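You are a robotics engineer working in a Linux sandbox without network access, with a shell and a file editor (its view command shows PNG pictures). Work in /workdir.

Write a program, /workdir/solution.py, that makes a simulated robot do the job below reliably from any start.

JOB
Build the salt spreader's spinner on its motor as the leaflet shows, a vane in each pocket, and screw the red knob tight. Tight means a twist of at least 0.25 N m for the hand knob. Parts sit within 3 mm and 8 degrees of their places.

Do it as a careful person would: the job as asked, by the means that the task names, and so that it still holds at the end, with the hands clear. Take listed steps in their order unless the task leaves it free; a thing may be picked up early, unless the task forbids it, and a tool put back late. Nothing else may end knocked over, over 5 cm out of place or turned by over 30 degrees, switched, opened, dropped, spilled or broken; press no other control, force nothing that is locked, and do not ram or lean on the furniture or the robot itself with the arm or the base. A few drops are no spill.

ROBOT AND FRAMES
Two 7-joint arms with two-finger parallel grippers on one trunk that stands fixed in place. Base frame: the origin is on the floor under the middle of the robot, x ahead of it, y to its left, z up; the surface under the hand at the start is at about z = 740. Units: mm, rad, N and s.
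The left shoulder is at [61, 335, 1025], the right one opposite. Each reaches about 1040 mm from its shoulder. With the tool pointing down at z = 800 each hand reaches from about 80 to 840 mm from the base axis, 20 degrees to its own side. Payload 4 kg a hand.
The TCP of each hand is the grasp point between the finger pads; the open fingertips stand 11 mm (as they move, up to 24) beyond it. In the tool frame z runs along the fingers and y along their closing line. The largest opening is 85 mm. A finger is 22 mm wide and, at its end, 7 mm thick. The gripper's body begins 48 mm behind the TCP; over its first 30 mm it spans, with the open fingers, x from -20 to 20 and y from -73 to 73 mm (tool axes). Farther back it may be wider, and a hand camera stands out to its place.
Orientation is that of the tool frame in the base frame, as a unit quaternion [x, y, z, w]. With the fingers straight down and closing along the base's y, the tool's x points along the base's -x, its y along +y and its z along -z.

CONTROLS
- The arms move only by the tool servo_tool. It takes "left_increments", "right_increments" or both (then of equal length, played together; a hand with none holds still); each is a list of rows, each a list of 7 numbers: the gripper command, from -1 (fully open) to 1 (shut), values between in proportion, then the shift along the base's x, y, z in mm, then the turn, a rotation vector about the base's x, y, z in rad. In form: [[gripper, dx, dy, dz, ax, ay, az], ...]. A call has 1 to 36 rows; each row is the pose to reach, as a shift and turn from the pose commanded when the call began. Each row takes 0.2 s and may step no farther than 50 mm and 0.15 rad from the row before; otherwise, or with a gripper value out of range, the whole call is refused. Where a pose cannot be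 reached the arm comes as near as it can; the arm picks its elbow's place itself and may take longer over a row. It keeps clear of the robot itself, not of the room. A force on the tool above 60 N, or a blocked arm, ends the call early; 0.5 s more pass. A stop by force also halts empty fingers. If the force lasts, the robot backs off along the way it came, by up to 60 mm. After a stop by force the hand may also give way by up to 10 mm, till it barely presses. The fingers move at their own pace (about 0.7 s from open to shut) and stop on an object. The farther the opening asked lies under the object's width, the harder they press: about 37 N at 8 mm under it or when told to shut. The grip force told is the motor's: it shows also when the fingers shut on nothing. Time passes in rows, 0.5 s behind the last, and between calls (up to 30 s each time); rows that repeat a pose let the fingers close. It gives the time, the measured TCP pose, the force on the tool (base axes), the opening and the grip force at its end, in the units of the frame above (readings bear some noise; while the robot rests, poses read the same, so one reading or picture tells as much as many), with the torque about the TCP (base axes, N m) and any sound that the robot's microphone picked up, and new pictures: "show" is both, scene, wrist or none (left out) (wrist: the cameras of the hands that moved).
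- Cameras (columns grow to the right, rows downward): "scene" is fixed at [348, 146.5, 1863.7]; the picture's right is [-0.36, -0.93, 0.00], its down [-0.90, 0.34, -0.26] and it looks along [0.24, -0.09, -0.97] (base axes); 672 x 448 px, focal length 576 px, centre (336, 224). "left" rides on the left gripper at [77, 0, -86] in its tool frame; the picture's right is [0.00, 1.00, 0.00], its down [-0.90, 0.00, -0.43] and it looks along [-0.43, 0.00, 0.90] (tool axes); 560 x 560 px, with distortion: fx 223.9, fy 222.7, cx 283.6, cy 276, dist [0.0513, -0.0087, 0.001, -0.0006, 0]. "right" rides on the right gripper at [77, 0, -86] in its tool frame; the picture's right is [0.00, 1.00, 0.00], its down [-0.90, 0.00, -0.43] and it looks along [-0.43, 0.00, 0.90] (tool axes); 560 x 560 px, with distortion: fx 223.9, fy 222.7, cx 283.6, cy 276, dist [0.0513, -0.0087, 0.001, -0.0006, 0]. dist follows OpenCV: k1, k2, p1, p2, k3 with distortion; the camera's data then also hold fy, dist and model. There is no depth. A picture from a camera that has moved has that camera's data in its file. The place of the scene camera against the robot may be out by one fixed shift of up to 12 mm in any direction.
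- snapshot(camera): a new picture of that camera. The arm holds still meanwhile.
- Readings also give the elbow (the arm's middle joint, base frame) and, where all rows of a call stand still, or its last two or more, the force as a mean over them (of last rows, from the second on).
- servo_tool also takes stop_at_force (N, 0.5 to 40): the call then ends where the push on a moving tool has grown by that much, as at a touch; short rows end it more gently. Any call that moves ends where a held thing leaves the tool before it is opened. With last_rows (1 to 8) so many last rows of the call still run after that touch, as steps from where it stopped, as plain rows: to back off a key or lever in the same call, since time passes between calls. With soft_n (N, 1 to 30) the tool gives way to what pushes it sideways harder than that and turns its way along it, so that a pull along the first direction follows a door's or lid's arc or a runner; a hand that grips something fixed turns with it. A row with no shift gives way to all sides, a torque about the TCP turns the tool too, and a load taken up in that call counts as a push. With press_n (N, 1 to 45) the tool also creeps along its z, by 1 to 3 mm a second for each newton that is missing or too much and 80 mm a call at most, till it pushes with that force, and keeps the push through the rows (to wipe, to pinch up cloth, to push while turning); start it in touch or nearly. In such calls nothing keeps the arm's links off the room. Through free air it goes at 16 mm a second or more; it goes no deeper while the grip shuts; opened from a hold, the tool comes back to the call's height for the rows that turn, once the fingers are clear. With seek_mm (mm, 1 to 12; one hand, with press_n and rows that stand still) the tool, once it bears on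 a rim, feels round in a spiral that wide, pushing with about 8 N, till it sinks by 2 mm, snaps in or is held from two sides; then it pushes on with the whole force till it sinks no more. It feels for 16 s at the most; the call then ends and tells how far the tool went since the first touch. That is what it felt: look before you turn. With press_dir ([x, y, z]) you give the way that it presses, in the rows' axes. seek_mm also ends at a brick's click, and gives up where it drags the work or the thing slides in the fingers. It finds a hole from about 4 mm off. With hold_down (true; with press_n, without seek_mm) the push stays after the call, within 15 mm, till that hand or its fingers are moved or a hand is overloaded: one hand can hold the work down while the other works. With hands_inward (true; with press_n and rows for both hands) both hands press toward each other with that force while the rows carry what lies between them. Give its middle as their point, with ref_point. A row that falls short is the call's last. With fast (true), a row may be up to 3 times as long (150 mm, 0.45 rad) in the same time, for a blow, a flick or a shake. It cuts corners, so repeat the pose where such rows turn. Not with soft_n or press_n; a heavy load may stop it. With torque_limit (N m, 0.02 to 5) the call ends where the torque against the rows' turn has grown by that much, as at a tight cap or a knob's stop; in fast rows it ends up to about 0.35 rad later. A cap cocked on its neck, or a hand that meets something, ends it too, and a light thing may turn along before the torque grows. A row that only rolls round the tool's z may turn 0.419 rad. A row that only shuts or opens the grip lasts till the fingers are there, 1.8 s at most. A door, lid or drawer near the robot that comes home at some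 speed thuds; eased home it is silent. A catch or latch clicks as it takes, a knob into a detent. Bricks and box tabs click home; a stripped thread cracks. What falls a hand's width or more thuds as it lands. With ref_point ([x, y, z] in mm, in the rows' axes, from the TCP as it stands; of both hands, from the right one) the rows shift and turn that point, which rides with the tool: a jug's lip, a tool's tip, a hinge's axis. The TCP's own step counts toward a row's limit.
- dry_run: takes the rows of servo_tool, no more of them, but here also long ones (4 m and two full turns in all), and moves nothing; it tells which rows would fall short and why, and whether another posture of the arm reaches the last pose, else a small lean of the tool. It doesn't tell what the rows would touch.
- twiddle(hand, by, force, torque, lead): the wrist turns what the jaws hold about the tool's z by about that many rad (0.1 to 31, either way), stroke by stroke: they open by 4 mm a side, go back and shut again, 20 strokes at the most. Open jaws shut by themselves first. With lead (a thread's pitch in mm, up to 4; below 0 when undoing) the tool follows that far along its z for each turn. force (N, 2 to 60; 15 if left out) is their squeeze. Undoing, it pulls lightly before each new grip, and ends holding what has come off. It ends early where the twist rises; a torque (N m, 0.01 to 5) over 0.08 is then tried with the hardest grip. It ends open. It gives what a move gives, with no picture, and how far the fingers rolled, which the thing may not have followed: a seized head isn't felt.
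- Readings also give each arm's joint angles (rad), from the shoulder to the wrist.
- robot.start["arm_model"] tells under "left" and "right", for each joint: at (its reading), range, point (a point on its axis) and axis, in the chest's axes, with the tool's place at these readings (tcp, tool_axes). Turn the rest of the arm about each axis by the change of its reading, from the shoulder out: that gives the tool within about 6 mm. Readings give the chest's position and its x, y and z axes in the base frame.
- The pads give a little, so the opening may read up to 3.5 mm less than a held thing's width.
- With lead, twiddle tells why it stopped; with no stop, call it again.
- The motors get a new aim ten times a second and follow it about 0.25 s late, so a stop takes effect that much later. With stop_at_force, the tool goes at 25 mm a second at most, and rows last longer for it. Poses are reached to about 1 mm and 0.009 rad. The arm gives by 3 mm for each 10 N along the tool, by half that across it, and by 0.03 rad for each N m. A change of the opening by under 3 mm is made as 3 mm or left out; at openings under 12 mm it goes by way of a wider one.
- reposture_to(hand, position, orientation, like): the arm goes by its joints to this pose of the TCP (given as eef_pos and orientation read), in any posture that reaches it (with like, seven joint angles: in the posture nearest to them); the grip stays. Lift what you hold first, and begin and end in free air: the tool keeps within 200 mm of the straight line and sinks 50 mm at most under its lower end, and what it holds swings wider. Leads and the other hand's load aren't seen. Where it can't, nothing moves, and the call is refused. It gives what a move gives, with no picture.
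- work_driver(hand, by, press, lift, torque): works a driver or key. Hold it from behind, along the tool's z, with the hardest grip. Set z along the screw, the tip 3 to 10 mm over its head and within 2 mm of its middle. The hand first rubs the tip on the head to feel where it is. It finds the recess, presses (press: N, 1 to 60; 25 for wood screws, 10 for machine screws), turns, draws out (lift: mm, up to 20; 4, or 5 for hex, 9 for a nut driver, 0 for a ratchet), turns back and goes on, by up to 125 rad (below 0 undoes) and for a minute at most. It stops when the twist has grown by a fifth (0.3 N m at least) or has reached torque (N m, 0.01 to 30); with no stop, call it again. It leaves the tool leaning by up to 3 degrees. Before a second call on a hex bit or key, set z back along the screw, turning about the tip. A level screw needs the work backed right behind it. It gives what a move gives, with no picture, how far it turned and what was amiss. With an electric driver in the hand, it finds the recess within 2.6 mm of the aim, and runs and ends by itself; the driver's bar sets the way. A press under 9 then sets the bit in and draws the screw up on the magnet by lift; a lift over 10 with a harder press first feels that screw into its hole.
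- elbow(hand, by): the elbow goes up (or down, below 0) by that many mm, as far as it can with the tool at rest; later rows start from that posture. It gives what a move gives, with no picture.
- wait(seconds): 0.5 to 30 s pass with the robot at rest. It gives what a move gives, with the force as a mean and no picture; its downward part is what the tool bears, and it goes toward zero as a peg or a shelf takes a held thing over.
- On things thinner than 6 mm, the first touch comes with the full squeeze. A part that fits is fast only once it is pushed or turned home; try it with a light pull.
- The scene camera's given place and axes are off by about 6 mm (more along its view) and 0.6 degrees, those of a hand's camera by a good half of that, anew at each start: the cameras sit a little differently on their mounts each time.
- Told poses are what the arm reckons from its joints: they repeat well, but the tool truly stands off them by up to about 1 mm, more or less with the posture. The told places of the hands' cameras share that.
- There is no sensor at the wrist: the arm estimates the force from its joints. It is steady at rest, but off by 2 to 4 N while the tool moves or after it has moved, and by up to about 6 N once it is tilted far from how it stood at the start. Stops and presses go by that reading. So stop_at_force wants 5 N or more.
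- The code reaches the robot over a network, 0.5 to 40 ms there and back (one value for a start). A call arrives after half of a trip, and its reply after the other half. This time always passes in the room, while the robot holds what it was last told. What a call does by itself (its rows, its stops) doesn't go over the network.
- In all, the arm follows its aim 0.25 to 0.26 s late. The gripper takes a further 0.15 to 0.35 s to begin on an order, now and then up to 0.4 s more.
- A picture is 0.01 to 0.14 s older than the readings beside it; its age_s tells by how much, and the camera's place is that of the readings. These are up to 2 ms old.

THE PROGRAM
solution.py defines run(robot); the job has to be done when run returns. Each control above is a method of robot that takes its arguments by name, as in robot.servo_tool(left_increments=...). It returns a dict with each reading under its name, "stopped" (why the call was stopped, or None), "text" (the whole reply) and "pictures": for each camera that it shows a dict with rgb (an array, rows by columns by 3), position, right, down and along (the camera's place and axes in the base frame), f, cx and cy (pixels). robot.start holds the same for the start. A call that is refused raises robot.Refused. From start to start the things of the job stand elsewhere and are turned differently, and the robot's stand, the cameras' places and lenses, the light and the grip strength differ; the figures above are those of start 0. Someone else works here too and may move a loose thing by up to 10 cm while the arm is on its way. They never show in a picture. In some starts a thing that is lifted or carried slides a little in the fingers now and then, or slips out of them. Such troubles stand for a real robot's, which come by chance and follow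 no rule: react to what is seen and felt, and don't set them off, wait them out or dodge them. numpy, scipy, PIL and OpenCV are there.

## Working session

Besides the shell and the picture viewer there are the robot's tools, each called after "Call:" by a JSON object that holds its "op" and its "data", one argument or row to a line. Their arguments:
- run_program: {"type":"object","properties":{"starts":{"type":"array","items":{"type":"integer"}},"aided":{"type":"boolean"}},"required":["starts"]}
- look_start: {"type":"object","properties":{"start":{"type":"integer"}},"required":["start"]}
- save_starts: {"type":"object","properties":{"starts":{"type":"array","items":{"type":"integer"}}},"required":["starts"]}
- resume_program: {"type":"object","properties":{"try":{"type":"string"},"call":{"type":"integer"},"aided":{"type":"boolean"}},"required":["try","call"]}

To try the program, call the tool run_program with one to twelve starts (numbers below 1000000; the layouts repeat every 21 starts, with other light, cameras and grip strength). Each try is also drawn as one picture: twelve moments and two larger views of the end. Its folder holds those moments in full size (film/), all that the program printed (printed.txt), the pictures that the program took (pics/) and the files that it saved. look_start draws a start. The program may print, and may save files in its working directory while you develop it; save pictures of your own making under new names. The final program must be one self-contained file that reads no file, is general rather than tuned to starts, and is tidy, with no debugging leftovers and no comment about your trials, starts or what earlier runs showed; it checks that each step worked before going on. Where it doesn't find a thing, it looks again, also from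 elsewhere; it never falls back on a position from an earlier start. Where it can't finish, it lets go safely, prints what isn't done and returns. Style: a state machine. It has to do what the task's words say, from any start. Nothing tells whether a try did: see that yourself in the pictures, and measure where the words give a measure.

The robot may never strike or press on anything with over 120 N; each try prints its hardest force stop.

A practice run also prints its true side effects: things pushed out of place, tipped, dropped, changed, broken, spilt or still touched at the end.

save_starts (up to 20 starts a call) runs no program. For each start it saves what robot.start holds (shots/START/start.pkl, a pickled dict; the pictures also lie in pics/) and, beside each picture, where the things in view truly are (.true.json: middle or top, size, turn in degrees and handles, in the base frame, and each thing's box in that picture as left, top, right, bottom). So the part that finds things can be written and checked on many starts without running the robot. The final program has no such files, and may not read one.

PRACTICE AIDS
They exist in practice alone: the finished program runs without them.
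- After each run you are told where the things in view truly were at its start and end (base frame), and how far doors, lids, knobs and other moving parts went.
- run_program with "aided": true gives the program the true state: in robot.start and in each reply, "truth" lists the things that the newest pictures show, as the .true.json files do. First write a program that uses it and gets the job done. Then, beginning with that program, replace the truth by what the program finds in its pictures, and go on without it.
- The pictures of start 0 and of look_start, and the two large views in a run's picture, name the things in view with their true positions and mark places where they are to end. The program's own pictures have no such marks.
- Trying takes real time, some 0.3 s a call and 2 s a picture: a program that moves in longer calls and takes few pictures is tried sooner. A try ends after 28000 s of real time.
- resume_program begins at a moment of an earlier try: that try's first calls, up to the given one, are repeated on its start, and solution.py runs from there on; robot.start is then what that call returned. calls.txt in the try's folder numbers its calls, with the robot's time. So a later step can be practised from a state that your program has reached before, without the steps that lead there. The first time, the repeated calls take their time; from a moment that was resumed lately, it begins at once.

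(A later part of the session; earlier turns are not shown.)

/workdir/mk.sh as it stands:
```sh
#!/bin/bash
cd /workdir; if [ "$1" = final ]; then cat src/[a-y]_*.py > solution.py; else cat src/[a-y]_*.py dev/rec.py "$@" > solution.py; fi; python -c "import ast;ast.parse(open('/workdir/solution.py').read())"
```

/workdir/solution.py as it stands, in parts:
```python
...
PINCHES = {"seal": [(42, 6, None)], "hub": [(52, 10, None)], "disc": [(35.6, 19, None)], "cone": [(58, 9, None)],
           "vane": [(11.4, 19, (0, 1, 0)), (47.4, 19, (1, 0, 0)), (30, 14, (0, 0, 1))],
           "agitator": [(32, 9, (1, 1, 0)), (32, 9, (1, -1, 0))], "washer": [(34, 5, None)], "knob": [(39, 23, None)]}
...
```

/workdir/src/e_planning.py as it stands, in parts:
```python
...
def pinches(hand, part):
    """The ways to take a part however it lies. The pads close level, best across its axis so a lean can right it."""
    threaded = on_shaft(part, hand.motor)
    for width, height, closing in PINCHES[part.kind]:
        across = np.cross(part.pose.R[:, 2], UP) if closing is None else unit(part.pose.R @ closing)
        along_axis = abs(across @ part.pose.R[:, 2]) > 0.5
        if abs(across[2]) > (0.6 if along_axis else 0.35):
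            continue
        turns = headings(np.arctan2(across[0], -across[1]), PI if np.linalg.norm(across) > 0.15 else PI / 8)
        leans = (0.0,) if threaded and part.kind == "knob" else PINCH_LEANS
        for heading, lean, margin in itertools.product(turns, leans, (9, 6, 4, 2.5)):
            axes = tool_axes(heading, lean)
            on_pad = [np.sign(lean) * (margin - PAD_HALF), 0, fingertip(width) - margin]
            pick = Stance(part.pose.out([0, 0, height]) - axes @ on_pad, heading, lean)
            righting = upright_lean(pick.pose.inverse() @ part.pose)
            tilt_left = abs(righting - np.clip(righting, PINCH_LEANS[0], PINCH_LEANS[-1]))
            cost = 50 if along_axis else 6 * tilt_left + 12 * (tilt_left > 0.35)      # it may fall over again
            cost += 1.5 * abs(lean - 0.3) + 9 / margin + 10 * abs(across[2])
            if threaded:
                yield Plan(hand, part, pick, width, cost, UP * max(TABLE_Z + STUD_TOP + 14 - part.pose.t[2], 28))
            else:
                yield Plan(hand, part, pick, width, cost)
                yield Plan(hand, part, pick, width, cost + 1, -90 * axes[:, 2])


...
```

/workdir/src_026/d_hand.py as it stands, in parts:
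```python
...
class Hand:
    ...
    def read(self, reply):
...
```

```bash
cd /workdir; cat src/a_geometry.py; cat dev/h_drop.py dev/tlean.py
```

```text
"""Builds the salt spreader's spinner on its motor and screws the hand knob tight.

Order of the leaflet: shaft seal, drive hub, disc, four vanes, clamp cone, agitator,
thrust washer, hand knob. Things are found by fitting their outlines to the hand cameras'
pictures. Units are mm, rad and N.
"""
import contextlib
import enum
import itertools

import cv2
import numpy as np
from scipy import ndimage
from scipy.spatial.transform import Rotation

PI = np.pi
UP = np.array([0.0, 0.0, 1.0])
TABLE_Z = 740.0


# ---------------------------------------------------------------- geometry

def rot(vector):
    return Rotation.from_rotvec(vector).as_matrix()


def rot_z(angle):
    return rot(UP * angle)


def rot_vector(matrix):
    return Rotation.from_matrix(matrix).as_rotvec()


def wrap(angle, period=2 * PI):
    return (angle + period / 2) % period - period / 2


def unit(v):
    return v / np.maximum(np.linalg.norm(v, axis=-1, keepdims=True), 1e-9)


def lattice(*axes):
    return np.stack(np.meshgrid(*axes, indexing="ij"), -1).reshape(-1, len(axes))


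def flat_distance(a, b):
    return float(np.hypot(a[0] - b[0], a[1] - b[1]))


class Pose:
    """A rigid placement: axes R (as columns) and origin t."""

    def __init__(self, t=(0, 0, 0), R=None):
        self.t = np.array(t, float)
        self.R = np.eye(3) if R is None else np.array(R, float)

    def __matmul__(self, other):
        return Pose(self.t + self.R @ other.t, self.R @ other.R)

    def inverse(self):
        return Pose(-self.R.T @ self.t, self.R.T)

    def out(self, points):
        return np.asarray(points) @ self.R.T + self.t

    def into(self, points):
        return (np.asarray(points) - self.t) @ self.R

    def shifted(self, by):
        return Pose(self.t + by, self.R)

    @property
    def yaw(self):
        return float(np.arctan2(self.R[1, 0], self.R[0, 0]))

    @property
    def tilt(self):
        return float(np.arccos(np.clip(self.R[2, 2], -1, 1)))


def upright(x, y, z, yaw=0.0):
    return Pose((x, y, z), rot_z(yaw))


def tool_axes(heading, lean):
    """Fingers down, the camera's side toward heading, the fingers leaning that way by lean."""
    return rot_z(heading) @ rot([0, -lean, 0]) @ np.diag([1.0, -1.0, -1.0])


# ---------------------------------------------------------------- shapes

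def drum(radius, z0, z1, top_radius=None):
    """Signed distance of an upright cylinder or truncated cone."""
    slope = 0.0 if top_radius is None else (top_radius - radius) / (z1 - z0)

    def distance(p):
        side = (np.hypot(p[..., 0], p[..., 1]) - radius - slope * (p[..., 2] - z0)) / np.hypot(1, slope)
        return combine(side, np.abs(p[..., 2] - (z0 + z1) / 2) - (z1 - z0) / 2)
    return distance


def block(half_x, half_y, z0, z1, x=0.0):
    """Signed distance of a box."""
    def distance(p):
        side = combine(np.abs(p[..., 0] - x) - half_x, np.abs(p[..., 1]) - half_y)
        return combine(side, np.abs(p[..., 2] - (z0 + z1) / 2) - (z1 - z0) / 2)
    return distance


def combine(a, b):
    return np.minimum(np.maximum(a, b), 0) + np.hypot(np.maximum(a, 0), np.maximum(b, 0))


def ring(radius, z, lobes=0.0):
    """Edge samples (point and tangent) of a level circle, with six lobes if asked."""
    count = int(np.clip(2 * PI * radius / 2.2, 10, 120))
    angle = (np.arange(count) + 0.5) * 2 * PI / count

    def at(a):
        r = radius + lobes * np.cos(6 * a)
        return np.c_[r * np.cos(a), r * np.sin(a), np.full(count, z)]
    return np.c_[at(angle), unit(at(angle + 1e-3) - at(angle))]


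def line(a, b, spacing=2.2):
    a, b = np.array(a, float), np.array(b, float)
    count = max(int(np.linalg.norm(b - a) / spacing) - 1, 1)
    share = (np.arange(count) + 1) / (count + 1)
    return np.c_[a + share[:, None] * (b - a), np.tile(unit(b - a), (count, 1))]


def frame(half_x, half_y, z, x=0.0, spacing=2.2):
    corners = [(x + sx * half_x, sy * half_y, z) for sx, sy in ((1, 1), (-1, 1), (-1, -1), (1, -1))]
    return np.vstack([line(corners[i - 1], corners[i], spacing) for i in range(4)])


def square_hole(z):
    return frame(7.25, 7.25, z, spacing=1.6)


def posts(half_x, half_y, z0, z1, spacing=2.2):
    return np.vstack([line((sx * half_x, sy * half_y, z0), (sx * half_x, sy * half_y, z1), spacing)
                      for sx in (-1, 1) for sy in (-1, 1)])


def four_times(edges):
    return np.vstack([np.c_[edges[:, :3] @ R.T, edges[:, 3:] @ R.T]
                      for R in (rot_z(i * PI / 2) for i in range(4))])


class Shape:
    """A thing's solid form and the edges by which it is seen. Its origin is the middle of its foot."""

    def __init__(self, solids, edges, radius, height, holes=(), flanks=(), period=None, under=(), two_faced=False):
        self.solids, self.holes, self.flanks = solids, holes, flanks
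        self.edges = np.vstack(edges)
        self.all_edges = np.vstack([*edges, *under])    # with those that only show when it has fallen over
        self.radius, self.height = radius, height
        self.period = period        # the turn after which it looks the same; None if round
        self.two_faced = two_faced  # whether it is the same upside down
        across = np.linspace(-radius, radius, 19)
        grid = lattice(across, across, np.linspace(0.15, 0.8, 3) * height)
        self.core = grid[self.inside(grid, 1.0)]
        self.grain = max(2.5, radius / 30)
        across = np.arange(-np.ceil(radius / self.grain), radius / self.grain + 1) * self.grain
        grid = lattice(across, across, np.arange(1, height, self.grain))
        self.filling = grid[self.inside(grid)]

    def distance(self, points):
        return np.min([solid(points) for solid in self.solids], axis=0)

    def inside(self, points, depth=0.15):
        within = self.distance(points) < -depth
        for hole in self.holes:
            within &= hole(points) > depth
        return within

    def hit(self, points, directions):
        """Whether rays that leave these points pass through the thing."""
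        far = np.hypot(2 * self.radius, self.height)
        steps = 0.6 + far * np.linspace(0, 1, 36) ** 2
        return self.inside(points[:, None] + directions[:, None] * steps[None, :, None]).any(axis=1)

    def seen_from(self, eye, fallen):
        """The edge samples that show from there, and which of them lie on the outline."""
        edges = [self.all_edges if fallen else self.edges]
        bearing = np.arctan2(eye[1], eye[0])
        for r0, z0, r1, z1 in self.flanks if fallen or not self.two_faced else ():
            share = (r0 + (r1 - r0) * (eye[2] - z0) / (z1 - z0)) / max(np.hypot(eye[0], eye[1]), 1e-6)
            if abs(share) < 1:
                for a in (bearing + np.arccos(share), bearing - np.arccos(share)):
                    c, s = np.cos(a), np.sin(a)
                    edges.append(line((r0 * c, r0 * s, z0), (r1 * c, r1 * s, z1), 3.0))
        edges = np.vstack(edges)
        toward = unit(eye - edges[:, :3])
        shown = ~self.hit(edges[:, :3], toward)
        return edges[shown], ~self.hit(edges[shown, :3], -toward[shown])


def on_card(across, up):
    """A point of the leaflet's face, which leans back by 30 degrees."""
    return np.array([0.5 * up, across, 0.866 * up])


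def card_stand(points):
    """Signed distance of the leaflet with the room behind it."""
    x, y, z = np.moveaxis(points, -1, 0)
    return combine(np.maximum.reduce([0.5 * z - 0.866 * x, x - 193, z - 265]), np.abs(y) - 210)


def card_edges():
    """The leaflet's border, the lines between its drawings and the round drawing of the spinner from above."""
    rules = [((-210, up), (210, up)) for up in (0, 96, 185)] + [((y, 0), (y, 200)) for y in (-210, 210)]
    rules += [((-51, 8), (-51, 96)), ((101, 8), (101, 185)), ((0, 96), (0, 185)), ((-101, 96), (-101, 185))]
    circle = [ROUND_DRAWING + 31 * on_card(np.cos(a), np.sin(a)) for a in np.linspace(0, 2 * PI, 41)]
    return [line(on_card(*a), on_card(*b), 9.0) for a, b in rules] + list(map(line, circle, circle[1:]))


ROUND_DRAWING = on_card(-126.5, 43)
SHAFT_TOP, STUD_TOP = 143.0, 158.0
DISC_FACE, POCKET_DEPTH, POCKET_MIDDLE = 9.0, 6.0, 55.9

SHAPES = {
    "seal": Shape([drum(21, 0, 10)], [ring(21, 10), ring(21, 0), ring(10.7, 10), ring(10.7, 0)],
                  21, 10, holes=[drum(10.7, -1, 11)], flanks=[(21, 0, 21, 10)], two_faced=True),
    "washer": Shape([drum(17, 0, 8)], [ring(17, 8), ring(10.5, 8)], 17, 8, holes=[drum(10.5, -1, 9)],
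                    flanks=[(17, 0, 17, 8)], under=[ring(17, 0), ring(10.5, 0)], two_faced=True),
    "hub": Shape([drum(26, 0, 20)], [ring(26, 20), square_hole(20)], 26, 20, holes=[block(7.25, 7.25, -1, 21)],
                 flanks=[(26, 0, 26, 20)], period=PI / 2, under=[ring(26, 0), square_hole(0)], two_faced=True),
    "agitator": Shape([drum(16, 0, 18), block(29.5, 2.0, 7, 11), block(2.0, 29.5, 7, 11)],
                      [ring(16, 18), square_hole(18), ring(16, 0), square_hole(0),
                       *(four_times(line((16, y, 9), (29.5, y, 9))) for y in (-2.5, 2.5))],
                      29.5, 18, holes=[block(7.25, 7.25, -1, 19)], flanks=[(16, 0, 16, 18)], period=PI / 2,
                      two_faced=True),
    "cone": Shape([drum(29, 0, 15.5), drum(29, 15.5, 34, 16)],
                  [ring(29, 0), ring(29, 15.5), ring(16, 34), ring(10.3, 34)], 29, 34,
                  holes=[drum(10.3, -1, 35), drum(18.3, -1, 15.5)], flanks=[(29, 0, 29, 15.5), (29, 15.5, 16, 34)],
                  under=[ring(18.3, 0)]),
    "vane": Shape([block(34.5, 6.8, 0, 4), block(23.7, 5.7, 0, 28)],
                  [frame(34.5, 6.8, 0), frame(34.5, 6.8, 4), frame(23.7, 5.7, 28), posts(23.7, 5.7, 4, 28)],
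                  35, 28, period=PI),
    "knob": Shape([drum(14.4, 0, 19), drum(18.8, 18, 28), drum(18.8, 28, 31, 16.1)],
                  [ring(14.4, 0), ring(19.8, 18, 0.95), ring(19.8, 28, 0.95), ring(17.1, 31, 0.95)],
                  21, 31, flanks=[(14.4, 0, 14.4, 18)], period=PI / 3),
    "disc": Shape([drum(99.5, 0, DISC_FACE), drum(17.8, 0, 24)],
                  [ring(99.5, DISC_FACE), ring(99.5, 0), ring(17.8, 24), frame(7.35, 7.35, 24),
                   four_times(frame(35, 7.5, DISC_FACE, POCKET_MIDDLE, 3.5))],
                  99.5, 24, holes=[block(7.35, 7.35, -1, 25)], period=PI / 2),
    "motor": Shape([block(49.5, 59.6, 0, 4), drum(40.8, 0, 35.5), drum(40.8, 35.5, 42, 20), drum(20, 0, 45),
                    block(7, 7, 0, 138), drum(4, 0, STUD_TOP), block(45, 20, 6, 50, x=75)],
                   [frame(49.5, 59.6, 4, spacing=4), ring(40.8, 4), ring(40.8, 35.5),
                    posts(7, 7, 45, 137, 4), frame(7, 7, 138, spacing=1.6)],
                   120, STUD_TOP, flanks=[(40.8, 4, 40.8, 35.5)], period=2 * PI),
    "leaflet": Shape([card_stand], card_edges(), 285, 265, period=2 * PI),
}


# ---------------------------------------------------------------- the hand's form

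PAD_HALF, PAD_THICK = 11.0, 7.0


def fingertip(gap):
    """How far the fingertips stand beyond the TCP; they swing on links as they close."""
    return 11.0 + 55.5 * (np.sqrt(1 - ((gap / 2 - 5.5) / 57) ** 2) - 0.76)


def pad_edges(gap):
    """The edges of both open finger pads as the hand's own camera sees them, in the tool frame."""
    tip, near, far = fingertip(gap) - 3.25, 10.0, -9.1
    edges = []
    for side in (-1, 1):
        inner, outer = side * (gap / 2 - 0.7), side * (gap / 2 + 7.5)
        edges += [line((near, inner + side, tip), (near, outer, tip), 1.0),
                  line((near, inner, tip), (far, inner, tip)),
                  line((far, inner, tip), (far, inner, tip - 30)),
                  line((near, outer, tip), (near, outer, tip - 33)),
                  line((near, inner + 1.5 * side, tip - 34.6), (near, outer, tip - 34.6), 1.4)]
    return np.vstack(edges)


def in_hand_body(points, gap, margin=0.0):
    """Whether points in the tool frame lie in the fingers, their links or the gripper's body."""
    x, y = np.abs(points[..., 0]) - margin, np.abs(points[..., 1]) - gap / 2
    back = fingertip(gap) - points[..., 2] + margin
    pads = (x < PAD_HALF) & (y > -margin) & (y < PAD_THICK + margin) & (back > 0)
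    stems = (x < 8) & (y > 0) & (y < 14 + margin) & (back > 5)
    links = (x < 20) & (back > 37) & (y > -margin - 0.8 * (back - 37) * gap / 85) & (y < 60)
    body = (x < 38) & (points[..., 2] < -78 + margin) | (x < 20) & (points[..., 2] < -48 + margin)
    return pads | stems | links | body & (y < 75)


def hand_balls(gap):
    """Balls (x, y, z, radius) in the tool frame that together cover the hand and the wrist."""
    tip, half = fingertip(gap), gap / 2
    finger = [(x, half + y, tip - back, 0)
              for x in (-11, -4, 4, 11) for y in (0, PAD_THICK) for back in (0, 7, 15, 24, 34)]
    finger += [(0, half + 7, tip - back, 7) for back in (14, 22, 30)]
    for x in (-11, 11):
        finger += [(x, half + y, tip - back, 8) for y, back in ((9, 44), (17, 47), (24, 52))]
        finger += [(x, half + 24 + share * (36 - half), tip - 52 - share * (tip + 28), 8) for share in (0.33, 0.67, 1)]
        finger += [(x, half + 7 + share * (6 - half), tip - 44 - share * (tip + 33), 8) for share in (0.33, 0.67)]
    body = [(0, y, -76, 20) for y in (-20, 0, 20)] + [(0, 0, z, 40) for z in (-110, -140)]
    body += [(0, 0, z, 48) for z in (-180, -225, -270, -310)]
    cameras = [(82, y, -98, 19) for y in (-8, 8)] + [(55, 0, -118, 14)] + [(55, y, -165, 24) for y in (-28, 0, 28)]
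    return np.array(finger + [(x, -y, z, r) for x, y, z, r in finger] + body + cameras, float)


# harness: drop parts on purpose, real search
_rng=np.random.default_rng()
_carry=Job.carry
_dropped=set()
_P={'seal':.4,'hub':.4,'disc':.4,'vane':.3,'cone':.5,'agitator':.5,'washer':.5,'knob':.3}
def _drop(self):
    hand=self.hand
    stance=best_release(self.plan,self.held,self.step,self.bench)[1]
    balls=np.vstack([hand_balls(hand.gap),load_balls(self.plan.part.kind,self.held)])
    way=in_steps([hand.stance,*route(hand,stance,balls,self.bench.things(),self.bench.motor.pose.t,True)],22.)
    k=int(_rng.integers(1,max(len(way)-3,2))); lo=max(k-12,0)
    if lo: hand.go(*way[:lo],pace=23)
    g=[hand.grip]*(k-lo)+[1-2*(self.plan.width+10)/85]*3
    rows=[[a,*map(float,s.t-hand.aim.t),*map(float,rot_vector(s.pose.R@hand.aim.R.T))] for a,s in zip(g,way[lo:k+3])]
    hand.grip=g[-1]; hand.read(self.robot.servo_tool(**{hand.side+'_increments':rows}))
    print('  DROP',self.plan.part.kind,way[k].t)
def _dcarry(self):
    if self.plan.spot is None and self.step.name not in _dropped:
        _dropped.add(self.step.name)
        if _rng.random()<_P[self.step.kind]:
            _drop(self); raise Setback('dropped '+self.step.name)
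    return _carry(self)
Job.carry=_dcarry
from tplan import *
for pocket in range(4):
  for sgn in (1,-1):
   for others in (range(pocket),):
    s=2; J=Job(FR(s)); T=truth(s); B=J.bench; B.motor=T[-1]; B.loose=[t for t in T[:-1] if t.kind in('cone','agitator','washer','knob')]
    x,y,a=LEAF[s]; B.leaflet=Thing('leaflet',upright(x,y,740,np.radians(a)))
    for h in J.hands: h.motor=T[-1].pose; h.pose=PARKED[h.side].pose; h.heading=PARKED[h.side].heading
    for st in STEPS[:3+pocket]: B.built[st.name]=Thing(st.kind,st.place(T[-1].pose,B)); J.steps.pop(0)
    R=rot([sgn*1.15,0,0]); seat=J.seat
    v=Thing('vane',seat@Pose(np.array([0,-5*sgn,12])-R@[0,0,14],R)); B.loose.append(v)
    t0=time.time()
    try: r=J.choose(); p=J.plan; print(pocket,sgn,r,p.hand.side,p.width,round(p.cost,1),p.pick.t.round(),round(p.pick.heading,2),p.pick.lean,p.spot,round(time.time()-t0,1))
    except Setback as e: print(pocket,sgn,e)
print('upside down / lying on the table')
for roll in (PI,1.62):
  for yaw in (0,0.8,1.6,2.4,-1.0,-2.0):
    for xy in ((570,380),(600,-270)):
        J=Job(FR(2)); T=truth(2); B=J.bench; B.motor=T[-1]; B.loose=[t for t in T[:-1] if t.kind in('cone','agitator','washer','knob')]
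        B.leaflet=Thing('leaflet',upright(802,308,740,0))
        for h in J.hands: h.motor=T[-1].pose; h.pose=PARKED[h.side].pose; h.heading=PARKED[h.side].heading
        for st in STEPS[:3]: B.built[st.name]=Thing(st.kind,st.place(T[-1].pose,B)); J.steps.pop(0)
        R=rot_z(yaw)@rot([roll,0,0]); B.loose.append(Thing('vane',Pose(np.array([*xy,754 if roll==PI else 746.8])-R@[0,0,14],R)))
        r=J.choose(); p=J.plan; st=best_release(p,p.held,J.step,B)[1]
        print(round(roll,1),yaw,xy,r.name,p.hand.side,p.width,round(p.cost,1),p.pick.lean,'->',round(st.lean,2),'tilt',round(np.degrees((st.pose@p.held).tilt)))
```

```bash
cd /workdir; ./mk.sh; cd dev; time python tlean.py 2>&1 | tail -40
```

```text
0 1 State.APPROACH left 30 62.1 [718.  -5. 853.] 0.0 0.3 [480. 380. 740.] 0.5
0 -1 State.APPROACH right 30 62.1 [718.   5. 853.] 0.0 0.3 [ 620. -380.  740.] 0.5
1 1 State.APPROACH left 30 61.6 [665.  54. 853.] -1.57 0.3 [480. 380. 740.] 0.5
1 -1 State.APPROACH left 47.4 13.7 [637.  56. 845.] 0.0 1.2 [480. 380. 740.] 0.4
2 1 State.APPROACH left 47.4 11.9 [604.  19. 850.] -1.57 0.9 [440. 360. 740.] 0.3
2 -1 State.APPROACH right 47.4 15.4 [604. -19. 850.] 1.57 0.9 [440. 360. 740.] 0.3
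3 1 State.APPROACH right 47.4 14.4 [641. -56. 850.] -0.0 0.9 [ 600. -380.  740.] 0.4
3 -1 State.APPROACH right 30 61.6 [665. -54. 853.] 1.57 0.3 [ 600. -380.  740.] 0.6
upside down / lying on the table
3.1 0 (570, 380) APPROACH left 69 22.0 1.2 -> -0.7 tilt 71
3.1 0 (600, -270) APPROACH right 69 22.0 1.2 -> -0.7 tilt 71
3.1 0.8 (570, 380) APPROACH left 69 21.8 1.2 -> -0.7 tilt 71
3.1 0.8 (600, -270) APPROACH right 69 22.6 -0.7 -> 1.2 tilt 71
3.1 1.6 (570, 380) APPROACH left 11.4 22.6 -0.7 -> 1.2 tilt 71
3.1 1.6 (600, -270) APPROACH right 11.4 22.6 -0.7 -> 1.2 tilt 71
3.1 2.4 (570, 380) APPROACH left 11.4 22.5 -0.7 -> 1.2 tilt 71
3.1 2.4 (600, -270) APPROACH right 11.4 23.1 -0.7 -> 1.2 tilt 71
3.1 -1.0 (570, 380) APPROACH left 11.4 22.5 -0.7 -> 1.2 tilt 71
3.1 -1.0 (600, -270) APPROACH right 11.4 22.9 -0.7 -> 1.2 tilt 71
3.1 -2.0 (570, 380) APPROACH left 11.4 22.8 -0.7 -> 1.2 tilt 71
3.1 -2.0 (600, -270) APPROACH right 11.4 22.5 -0.7 -> 1.2 tilt 71
1.6 0 (570, 380) APPROACH left 69 3.8 -0.35 -> 1.2 tilt 4
1.6 0 (600, -270) APPROACH right 47.4 3.4 0.9 -> -0.7 tilt 1
1.6 0.8 (570, 380) APPROACH left 69 3.7 -0.35 -> 1.2 tilt 4
1.6 0.8 (600, -270) APPROACH right 69 4.3 -0.35 -> 1.2 tilt 4
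1.6 1.6 (570, 380) APPROACH left 69 3.8 -0.35 -> 1.2 tilt 4
1.6 1.6 (600, -270) APPROACH right 69 3.8 -0.35 -> 1.2 tilt 4
1.6 2.4 (570, 380) APPROACH left 69 4.3 -0.35 -> 1.2 tilt 4
1.6 2.4 (600, -270) APPROACH right 69 3.7 -0.35 -> 1.2 tilt 4
1.6 -1.0 (570, 380) APPROACH left 69 4.4 -0.35 -> 1.2 tilt 4
1.6 -1.0 (600, -270) APPROACH right 69 7.0 0.6 -> -0.7 tilt 18
1.6 -2.0 (570, 380) APPROACH left 69 7.5 0.6 -> -0.7 tilt 18
1.6 -2.0 (600, -270) APPROACH right 69 4.6 -0.35 -> 1.2 tilt 4
real	0m6.834s
user	0m6.630s
sys	0m0.147s
```

```bash
cd /workdir; cat src/d_hand.py; diff -r src_026 src | head -200
```

```text
# ---------------------------------------------------------------- the hands

MAX_GAP = 85.0
WRIST_BACK = 309.5      # from the TCP back to the wrist's middle
SHOULDERS = {"left": np.array([60.0, 333.0, 1025.0]), "right": np.array([60.0, -333.0, 1025.0])}
EASY_JOINTS = {"left": [0.1, 0.35, -0.55, 1.35, 0.2, 1.5, 2.5], "right": [-0.5, 0.3, -1.1, 1.4, 0.27, 1.6, 2.5]}
THREAD_PITCH, KNOB_TORQUE = 1.25, 0.5


class Setback(Exception):
    """A step did not go as planned and has to be thought over."""


class Stance:
    """Where a hand is to be: the TCP, the camera side's heading (not wrapped) and the fingers' lean."""

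    def __init__(self, t, heading, lean):
        self.t, self.heading, self.lean = np.array(t, float), heading, lean

    @property
    def pose(self):
        return Pose(self.t, tool_axes(self.heading, self.lean))

    def shifted(self, by):
        return Stance(self.t + by, self.heading, self.lean)

    def raised(self, by):
        return self.shifted(UP * by)

    def at_height(self, z):
        return self.raised(z - self.t[2])

    def straightened(self):
        return Stance(self.t, self.heading, 0.1)

    def toward(self, other, share):
        return Stance(self.t + share * (other.t - self.t), self.heading + share * (other.heading - self.heading),
                      self.lean + share * (other.lean - self.lean))


def looking_at(point, distance, heading, lean):
    """The stance from which the hand's camera looks straight at the point."""
    return Stance(np.asarray(point) - tool_axes(heading, lean) @ CAMERA.out([0, 0, distance]), heading, lean)


def in_steps(stances, pace):
    """The way from the first stance through the others, cut into steps of at most pace mm."""
    way = []
    for last, stance in zip(stances, stances[1:]):
        turn = np.hypot(stance.heading - last.heading, stance.lean - last.lean)
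        count = int(np.ceil(max(np.linalg.norm(stance.t - last.t) / pace, turn / 0.125) - 0.01))
        way += [last.toward(stance, (i + 1) / count) for i in range(count)] + [stance] * (count > 0)
    return way or stances[-1:]


class Hand:
    """One arm with its gripper and camera."""

    def __init__(self, robot, side):
        self.robot, self.side = robot, side
        self.sign = 1 if side == "right" else -1
        self.heading = self.sign * PI
        self.grip = -1.0
        self.mount = np.zeros(6)
        self.motor = None       # the motor's pose as this arm reckons it
        self.fell_short = False
        self.read(robot.start)

    def read(self, reply):
        side = self.side
        self.pose = Pose(reply[side + "_eef_pos"], Rotation.from_quat(reply[side + "_orientation"]).as_matrix())
        self.aim = self.pose
        self.gap = float(reply[side + "_finger_gap"])
        self.squeeze = float(reply[side + "_grasp_force"])
        self.torque = float(reply[side + "_wrist_torque"][2])
        self.joints = np.array(reply[side + "_joint angles"], float)
        closing = self.pose.R[:, 1]
        self.heading += wrap(np.arctan2(closing[0], -closing[1]) - self.heading)
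        return reply

    @property
    def stance(self):
        return Stance(self.pose.t, self.heading, float(np.arctan2(self.pose.R[2, 0], -self.pose.R[2, 2])))

    def wrist(self, stance):
        """The way from the shoulder to the wrist in that stance."""
        return stance.t - WRIST_BACK * stance.pose.R[:, 2] - SHOULDERS[self.side]

    def stretch(self, stance):
        """How far the wrist is from the shoulder in that stance, and how much it has to bend."""
        wrist = self.wrist(stance)
        reach = np.linalg.norm(wrist)
        return reach, np.arccos(wrist @ stance.pose.R[:, 2] / reach) - np.arccos(min(reach / 735, 1))

    def can_pass(self, stance):
        reach, bend = self.stretch(stance)
        return 290 < reach < 733 and bend < 1.92

    def strain(self, stance):
        """How awkward that stance is for the arm; infinite if it is out of reach."""
        (reach, bend), turn = self.stretch(stance), self.sign * stance.heading
        from_trunk = flat_distance(self.wrist(stance) + SHOULDERS[self.side], (0, 0))
        if not (320 < reach < 730 and bend < 1.85 and -2.0 < turn < 3.4 and from_trunk > 230):
            return np.inf
        cramps = np.array([(reach - 685) / 15, (400 - reach) / 30, min((0.4 - bend) / 0.2, 2)])
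        return (np.maximum(cramps, 0) ** 2).sum() + 0.25 * (turn - 0.8) ** 2

    def send(self, poses, **options):
        """Plays these poses as rows. Returns why the call was stopped, or None."""
        steps = np.array([[*pose.t - self.aim.t, *rot_vector(pose.R @ self.aim.R.T)] for pose in poses])
        lead_in = np.linspace(0, steps[0], int(np.linalg.norm(steps[0, 3:]) / 0.14) + 2)[1:-1]
        rows = [[self.grip, *step] for step in np.vstack([lead_in, steps]).tolist()]
        reply = self.read(self.robot.servo_tool(**{self.side + "_increments": rows}, **options))
        if not reply["stopped"] and "press_n" not in options and not self.off(poses[-1], 6):
            self.aim = poses[-1]
        return reply["stopped"]

    def move(self, *stances, pace=40.0, **options):
        """Moves through the stances. Returns why it was stopped, or None."""
        way = in_steps([self.stance, *stances], pace)
        while way:
            turned = np.abs([stance.heading - self.heading for stance in way[:32]])
            count = int(np.argmax(np.append(turned, PI) > 2.8))
            stopped = self.send([stance.pose for stance in way[:count]], **options)
            if stopped or self.off(way[count - 1].pose, 8):
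                return stopped
            way = way[count:]
        return None

    def go(self, *stances, **options):
        """Moves through free air and makes sure that the hand arrives."""
        stopped = self.move(*stances, **options)
        if not stopped and self.off(stances[-1].pose, 1.7) and not self.off(stances[-1].pose, 12):
            self.aim = self.pose        # pressing leaves the arm's aim off its place
            stopped = self.move(stances[-1], **options)
        if stopped or self.off(stances[-1].pose, 5):
            self.fell_short = not stopped
            raise Setback(f"the {self.side} hand did not get through: {stopped or 'out of reach'}")

    def off(self, pose, by):
        """Whether the tool is further from the pose than so many mm, or hundredths of a radian."""
        error = self.pose.inverse() @ pose
        return max(np.linalg.norm(error.t), 100 * np.linalg.norm(rot_vector(error.R))) > by

    def feel_in(self, width):
        """Presses down lightly and feels round for the hole."""
        return self.send([self.aim] * 3, press_n=9, press_dir=[0, 0, -1], seek_mm=width)

    def scrape(self, by, **options):
        """Presses down lightly while the hand slides that way."""
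        poses = [stance.pose for stance in in_steps([self.stance, self.stance.shifted(by)], 1.0)]
        return self.send(poses, press_n=7, press_dir=[0, 0, -1], **options)

    def twiddle(self, way):
        """Turns a knob down (1) or up (-1) its thread for some strokes. Returns why that was stopped, or None."""
        reply = self.robot.twiddle(hand=self.side, by=31 * way, lead=THREAD_PITCH * way, force=25,
                                   torque=KNOB_TORQUE if way > 0 else 1.5)
        self.heading += self.sign * (reply[self.side + "_joint angles"][6] - self.joints[6])
        self.read(reply)
        self.grip = 1 - 2 * self.gap / MAX_GAP if self.squeeze < 2 else 1.0
        return reply["stopped"]

    def finds_tight(self):
        """Grips the knob and turns it a little further. True if it bears the full twist."""
        self.set_gap(0)
        slack = self.torque
        stopped = self.move(Stance(self.pose.t, self.heading - 0.2, 0), torque_limit=KNOB_TORQUE)
        return self.squeeze > 2 and ("torque" in (stopped or "") or slack - self.torque > 0.4)

    def set_gap(self, gap):
        grip = float(np.clip(1 - 2 * gap / MAX_GAP, -1, 1))
        if grip != self.grip:
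            self.grip = grip
            self.send([self.aim] * 2)

    @property
    def wound_up(self):
        """Whether the arm has got into a posture that does not reach the whole bench."""
        return self.fell_short or abs(self.joints[0] - EASY_JOINTS[self.side][0]) > 2.0 or self.joints[5] < -0.3

    def unwind(self, stance):
        """Goes to that stance by the joints, in the easy posture. Stays as it is where the robot can't do that."""
        self.fell_short = False
        with contextlib.suppress(self.robot.Refused):
            reply = self.robot.reposture_to(hand=self.side, position=stance.t.tolist(), like=EASY_JOINTS[self.side],
                                            orientation=Rotation.from_matrix(stance.pose.R).as_quat().tolist())
            self.heading = stance.heading
            self.read(reply)

    def look(self):
        picture = self.robot.snapshot(camera=self.side)["pictures"][self.side]
        return View(picture, self.pose.t, self.gap, self.mount)
diff -r src_026/c_finding.py src/c_finding.py
149c149,150
<         guesses = [start @ Pose((0, 0, z), rot([0, tip, 0])) for z, tip in ((0, 0), (3, 0.09), (3, -0.09), (6, 0))]
---
>         guesses = [start @ Pose((0, 0, z), rot([0, tip, 0])) for z, tip in ((0, 0), (3, 0.09), (3, -0.09))]
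>         guesses += [start @ upright(0, aside, POCKET_DEPTH) for aside in (-2.5, 0, 2.5)]
diff -r src_026/e_planning.py src/e_planning.py
163c163,164
< # Where a part can be pinched however it lies: the width, the height on its axis, the pads' bearing (any if None).
---
> # Where a part can be pinched however it lies: the width, the height on its axis and the line along which the pads
> # close, in its own frame (None for any line across its axis).
165,166c166,167
<            "vane": [(11.4, 19, PI / 2), (47.4, 19, 0.0)], "agitator": [(32, 9, PI / 4), (32, 9, -PI / 4)],
<            "washer": [(34, 5, None)], "knob": [(39, 23, None)]}
---
>            "vane": [(11.4, 19, (0, 1, 0)), (47.4, 19, (1, 0, 0)), (69, 2, (1, 0, 0)), (30, 14, (0, 0, 1))],
>            "agitator": [(32, 9, (1, 1, 0)), (32, 9, (1, -1, 0))], "washer": [(34, 5, None)], "knob": [(39, 23, None)]}
216c217
<     """The ways to take a part however it lies. The pads close level and across its axis, so a lean can right it."""
---
>     """The ways to take a part however it lies. The pads close level, best across its axis so a lean can right it."""
218,220c219,222
<     for width, height, bearing in PINCHES[part.kind]:
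<         across = np.cross(part.pose.R[:, 2], UP) if bearing is None else part.pose.R @ rot_z(bearing)[:, 0]
<         if abs(across[2]) > 0.35:
---
>     for width, height, closing in PINCHES[part.kind]:
>         across = np.cross(part.pose.R[:, 2], UP) if closing is None else unit(part.pose.R @ closing)
>         along_axis = abs(across @ part.pose.R[:, 2]) > 0.5
>         if abs(across[2]) > (0.6 if along_axis else 0.35):
229c231,232
<             cost = 6 * abs(righting - np.clip(righting, PINCH_LEANS[0], PINCH_LEANS[-1]))
---
>             tilt_left = abs(righting - np.clip(righting, PINCH_LEANS[0], PINCH_LEANS[-1]))
>             cost = 50 if along_axis else 6 * tilt_left + 12 * (tilt_left > 0.35)      # it may fall over again
279c282
<     righting = upright_lean(held)
---
>     righting = upright_lean(held) if abs(held.R[1, 2]) < 0.7 else plan.pick.lean
369c372
<     cost = effort(hand, stance, np.zeros(3), hand.gap, obstacles)
---
>     cost = effort(hand, stance, np.zeros(3), hand.gap, obstacles, least_room=19)
386,388c389,391
<     options = [looking_at(point, distance, heading, lean)
<                for heading in headings(0.0, PI / 6) for lean in (0.44, 0.1, -0.3, -0.6)]
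<     costs = np.array([viewing_cost(hand, stance, place, obstacles) for stance in options])
---
>     choices = lattice((0, 30, 60), headings(0.0, PI / 6), (0.44, 0.1, -0.3, -0.6))
>     options = [looking_at(point, distance + back, heading, lean) for back, heading, lean in choices]
>     costs = np.array([viewing_cost(hand, stance, place, obstacles) for stance in options]) + choices[:, 0] / 10
diff -r src_026/f_job.py src/f_job.py
297a298,299
>         if hidden_share(view.camera.t, part, self.bench.things()) > 0.2:
>             return      # the last look has to do, and the fingers' gap will tell
342a345,346
>         if part.pose.tilt > 0.15:       # if it falls back, another grip is to be tried
>             self.failures.append((hand.side, plan.pick.heading))
398c402
<         """Lowers the vane into its pocket and slides it against each end wall, so that both its ends drop in."""
---
>         """Lowers the vane into its pocket and slides it to and fro, till both ends are in and it meets the walls."""
402,408c406,421
<         if self.lower(self.line_up()) > 4:
<             hand.feel_in(3)
<         outward, middle = self.seat.R[:, 0], hand.pose.t
<         for way in (-outward, outward):
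<             hand.scrape(16 * way, stop_at_force=12)
<             hand.scrape((middle - hand.pose.t) * [1, 1, 0])
<         return State.CHECK
---
>         on_rim, outward = self.lower(self.line_up()) > 4, self.seat.R[:, 0]
>         for _ in range(3):
>             if on_rim:
>                 hand.feel_in(4)
>             on_rim = not all([self.meets_wall(-outward), self.meets_wall(outward)])
>             if not on_rim:
>                 return State.CHECK
>         raise Setback("the vane does not drop into its pocket")
> 
>     def meets_wall(self, way):
>         """Slides the held vane that way and back again. True if the end of its pocket stopped it."""
>         hand, middle = self.hand, self.hand.pose.t
>         stopped = hand.scrape(16 * way, stop_at_force=12)
>         self.make_sure_it_is_held()
>         hand.scrape((middle - hand.pose.t) * [1, 1, 0])
>         return bool(stopped)
```

```bash
cd /workdir; python - <<'E'
p='src/e_planning.py'
s=open(p).read()
old="            cost += 1.5 * abs(lean - 0.3) + 9 / margin + 10 * abs(across[2])\n"
new="            cost += 1.5 * abs(lean - 0.3) + 9 / margin + 10 * abs(across[2]) + max(width - 60, 0) / 2\n"
assert old in s
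open(p,'w').write(s.replace(old,new))
E
./mk.sh; cd dev; python tlean.py 2>&1 | tail -25; cat rec.py; cd ..; ls runs | tail -30
```

```text
upside down / lying on the table
3.1 0 (570, 380) APPROACH left 11.4 24.2 -0.35 -> 1.2 tilt 91
3.1 0 (600, -270) APPROACH right 11.4 24.2 -0.35 -> 1.2 tilt 91
3.1 0.8 (570, 380) APPROACH left 11.4 23.1 -0.7 -> 1.2 tilt 71
3.1 0.8 (600, -270) APPROACH right 11.4 24.0 -0.35 -> 1.2 tilt 91
3.1 1.6 (570, 380) APPROACH left 11.4 22.6 -0.7 -> 1.2 tilt 71
3.1 1.6 (600, -270) APPROACH right 11.4 22.6 -0.7 -> 1.2 tilt 71
3.1 2.4 (570, 380) APPROACH left 11.4 22.5 -0.7 -> 1.2 tilt 71
3.1 2.4 (600, -270) APPROACH right 11.4 23.1 -0.7 -> 1.2 tilt 71
3.1 -1.0 (570, 380) APPROACH left 11.4 22.5 -0.7 -> 1.2 tilt 71
3.1 -1.0 (600, -270) APPROACH right 11.4 22.9 -0.7 -> 1.2 tilt 71
3.1 -2.0 (570, 380) APPROACH left 11.4 22.8 -0.7 -> 1.2 tilt 71
3.1 -2.0 (600, -270) APPROACH right 11.4 22.5 -0.7 -> 1.2 tilt 71
1.6 0 (570, 380) APPROACH left 47.4 4.7 0.9 -> -0.7 tilt 1
1.6 0 (600, -270) APPROACH right 47.4 3.4 0.9 -> -0.7 tilt 1
1.6 0.8 (570, 380) APPROACH left 47.4 5.1 -0.7 -> 0.92 tilt 0
1.6 0.8 (600, -270) APPROACH right 47.4 6.3 -0.7 -> 0.92 tilt 0
1.6 1.6 (570, 380) APPROACH left 69 8.3 -0.35 -> 1.2 tilt 4
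1.6 1.6 (600, -270) APPROACH right 69 8.3 -0.35 -> 1.2 tilt 4
1.6 2.4 (570, 380) APPROACH left 47.4 5.8 -0.7 -> 0.92 tilt 0
1.6 2.4 (600, -270) APPROACH right 69 8.2 -0.35 -> 1.2 tilt 4
1.6 -1.0 (570, 380) APPROACH left 69 8.9 -0.35 -> 1.2 tilt 4
1.6 -1.0 (600, -270) APPROACH right 69 11.5 0.6 -> -0.7 tilt 18
1.6 -2.0 (570, 380) APPROACH left 69 12.0 0.6 -> -0.7 tilt 18
1.6 -2.0 (600, -270) APPROACH right 69 9.1 -0.35 -> 1.2 tilt 4


import pickle as _pk, time as _time
np.set_printoptions(precision=2,suppress=True,linewidth=200)
import builtins as _bi
_log=open('log.txt','w',buffering=1); _calls=[0]
def print(*a):
    t=' '.join(map(str,a)); _log.write(t+'\n')
    if not t.startswith(' ') and not t.startswith('check') and not t.endswith(']'): _bi.print(t[:110])
def _pack(o,memo):
    if isinstance(o,(list,tuple)): return type(o)(_pack(x,memo) for x in o)
    if isinstance(o,dict): return {k:_pack(x,memo) for k,x in o.items()}
    if type(o).__name__ in ('Job','Hand','Bench','Thing','Pose','Plan','Stance','Step','Grip'):
        if id(o) not in memo:
            memo[id(o)]=d={'__c':type(o).__name__}
            d.update({k:_pack(x,memo) for k,x in o.__dict__.items() if k not in('robot','shape','_r')})
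        return memo[id(o)]
    return o
def _unpack(d,robot,memo):
    if isinstance(d,(list,tuple)): return type(d)(_unpack(x,robot,memo) for x in d)
    if isinstance(d,dict) and '__c' in d:
        if id(d) not in memo:
            c=globals()[d['__c']]; o=memo[id(d)]=c.__new__(c)
            if c is Job: o.__init__(robot)
            if c is Bench: o.__init__()
            o.__dict__.update({k:_unpack(x,robot,memo) for k,x in d.items() if k!='__c'})
            if c in(Job,Hand): o.robot=robot
            if c is Thing: o.shape=SHAPES[o.kind]
        return memo[id(d)]
    if isinstance(d,dict): return {k:_unpack(x,robot,memo) for k,x in d.items()}
    return d
class _Counted:
    def __init__(s,r): s._r=r; s.start=r.start; s.Refused=r.Refused
    def __getattr__(s,n):
        f=getattr(s._r,n)
        def g(**k):
            _calls[0]+=1; r=f(**k)
            if n=='twiddle': print('    twiddle',k,r['stopped'],[l for l in r['text'].split('\n') if any(w in l for w in('rolled','strokes',k['hand']+'_eef',k['hand']+'_wrist'))])
            return r
        return g
_run=run
def run(robot): _run(_Counted(robot))
_n=[0]; _job=[None]; _t=[0.0]
_SHORT={'shaft seal':'seal','drive hub':'hub','spinner disc':'disc','spinner vane':'vane','clamp cone':'cone','salt agitator':'agitator','thrust washer':'washer','hand knob':'knob'}
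def _rec(self):
    r=self.robot.snapshot(camera=self.side); p=dict(r['pictures'][self.side])
    v=View(p,self.pose.t,self.gap,self.mount); _n[0]+=1; v.n=_n[0]; J=_job[0]
    p.update(tcp=v.tool.t,R=v.tool.R,gap=v.gap,mount=self.mount,truth=r.get('truth'),side=self.side,state=J._state,
             things=[(t.kind,t.pose.t,t.pose.R,t.doubted) for t in J.bench.things()],held=None if J.held is None else (J.plan.part.kind,J.held.t,J.held.R),
             lost=J.lost and (J.lost.kind,J.lost.pose.t),part=J.plan and (J.plan.part.kind,J.plan.part.pose.t,J.plan.part.pose.R))
    _pk.dump(p,open(f'v_{_n[0]:03d}.pkl','wb'))
    s=f'    look {v.n}'
    if J._state=='search' and r.get('truth'):
        s+=' '+str([(x['centre'],x['yaw'],x['tilt']) for x in r['truth'] if _SHORT.get(x['name'])==J.lost.kind and not any(np.linalg.norm(t.middle-x['centre'])<4 for t in J.bench.things())])
    elif J.plan and r.get('truth'):
        q=(self.pose@J.held) if J.held is not None else J.plan.part.pose
        T=[x for x in r['truth'] if _SHORT.get(x['name'])==J.plan.part.kind]
        if T:
            x=min(T,key=lambda x:flat_distance(x['centre'],q.t)); s+=f" true {x['centre']} yaw {x['yaw']} tilt {x['tilt']} | mine {q.out([0,0,J.plan.part.shape.height/2])} {np.degrees(q.yaw):.1f} tilt {np.degrees(q.tilt):.1f}"
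    print(s); return v
Hand.look=_rec
_send=Hand.send
def _s(self,poses,**o):
    st=_send(self,poses,**o); r=self._r
    t=[l for l in r['text'].split('\n') if not any(w in l for w in ('_eef','_orien','_ft_','_wrist','_finger','_grasp','_joint','_elbow','chest','allow a turn','mean force','time:','truth'))]
    print(f"    {self.side[0]} t={r['time']:.0f} n={len(poses)} {self.pose.t} h={self.heading:.2f} l={self.stance.lean:.2f} err={self.pose.t-poses[-1].t} F={np.array(r[self.side+'_ft_force'])} gap={self.gap} sq={self.squeeze} tq={self.torque} j={self.joints[[0,4,5,6]]} {o if o else ''} {' '.join(t)[:150]}")
    return st
Hand.send=_s
_read=Hand.read
def _r(self,reply): self._r=reply; return _read(self,reply)
Hand.read=_r
def _wrap(name):
    f=getattr(Job,name)
    def g(self):
        _job[0]=self; self._state=name; t0=_time.process_time(); print(f'{name.upper()} @{_calls[0]} [{self.steps[0].name if self.steps else ""}]')
        _pk.dump((name,_pack(self,{})),open(f'job_{_calls[0]:03d}_{name}.pkl','wb'))
        try: return f(self)
        finally:
            if name=='choose' and self.plan: p=self.plan; print(f'  plan {p.hand.side} {p.part.kind} {p.part.pose.t} h={p.pick.heading:.2f} l={p.pick.lean:.2f} cost={p.cost:.1f} w={p.width} away={p.away} spot={p.spot}')
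            if name in('set_cameras',):
                for h in self.hands: print('  mount',h.side,h.mount[:3],np.degrees(h.mount[3:]),h.motor and (h.motor.t,np.degrees(h.motor.yaw).round(2)))
                for t in self.bench.things(): print('  ',t.kind,t.pose.t,round(np.degrees(t.pose.yaw)),round(t.score,2),t.doubted)
            if _time.process_time()-t0>3: print(f'  cpu {_time.process_time()-t0:.1f}')
    setattr(Job,name,g)
for _x in State:
    if _x is not State.END: _wrap(_x.name.lower())
_fa=find_anyhow
def find_anyhow(views,kind,known,place):
    part=_fa(views,kind,known,place)
    print(f'found {part.kind} {part.middle.round()} t{np.degrees(part.pose.tilt):.0f} s{part.score:.2f}.' if part else f'  nothing at {place}'); return part
024_start113
024_start114
024_start115
024_start116
026_start117
026_start118
026_start119
026_start120
026_start121
026_start122
026_start123
026_start124
026_start125
026_start126
026_start127
026_start128
027_start121
028_start121
029_start121
030_start121
031_start121
032_start109
033_start116
034_start109
035_start116
036_start116
037_start64
037_start65
037_start66
037_start67
```

```bash
cd /workdir; cat > dev/h_foot.py <<'E'

_P={k:0.0 for k in _P}; _P['vane']=0.8
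PINCHES['vane']=[p for p in PINCHES['vane'] if p[0]!=47.4]
E
./mk.sh dev/h_drop.py dev/h_foot.py; tail -5 solution.py
```

```text
    return _carry(self)
Job.carry=_dcarry

_P={k:0.0 for k in _P}; _P['vane']=0.8
PINCHES['vane']=[p for p in PINCHES['vane'] if p[0]!=47.4]
```

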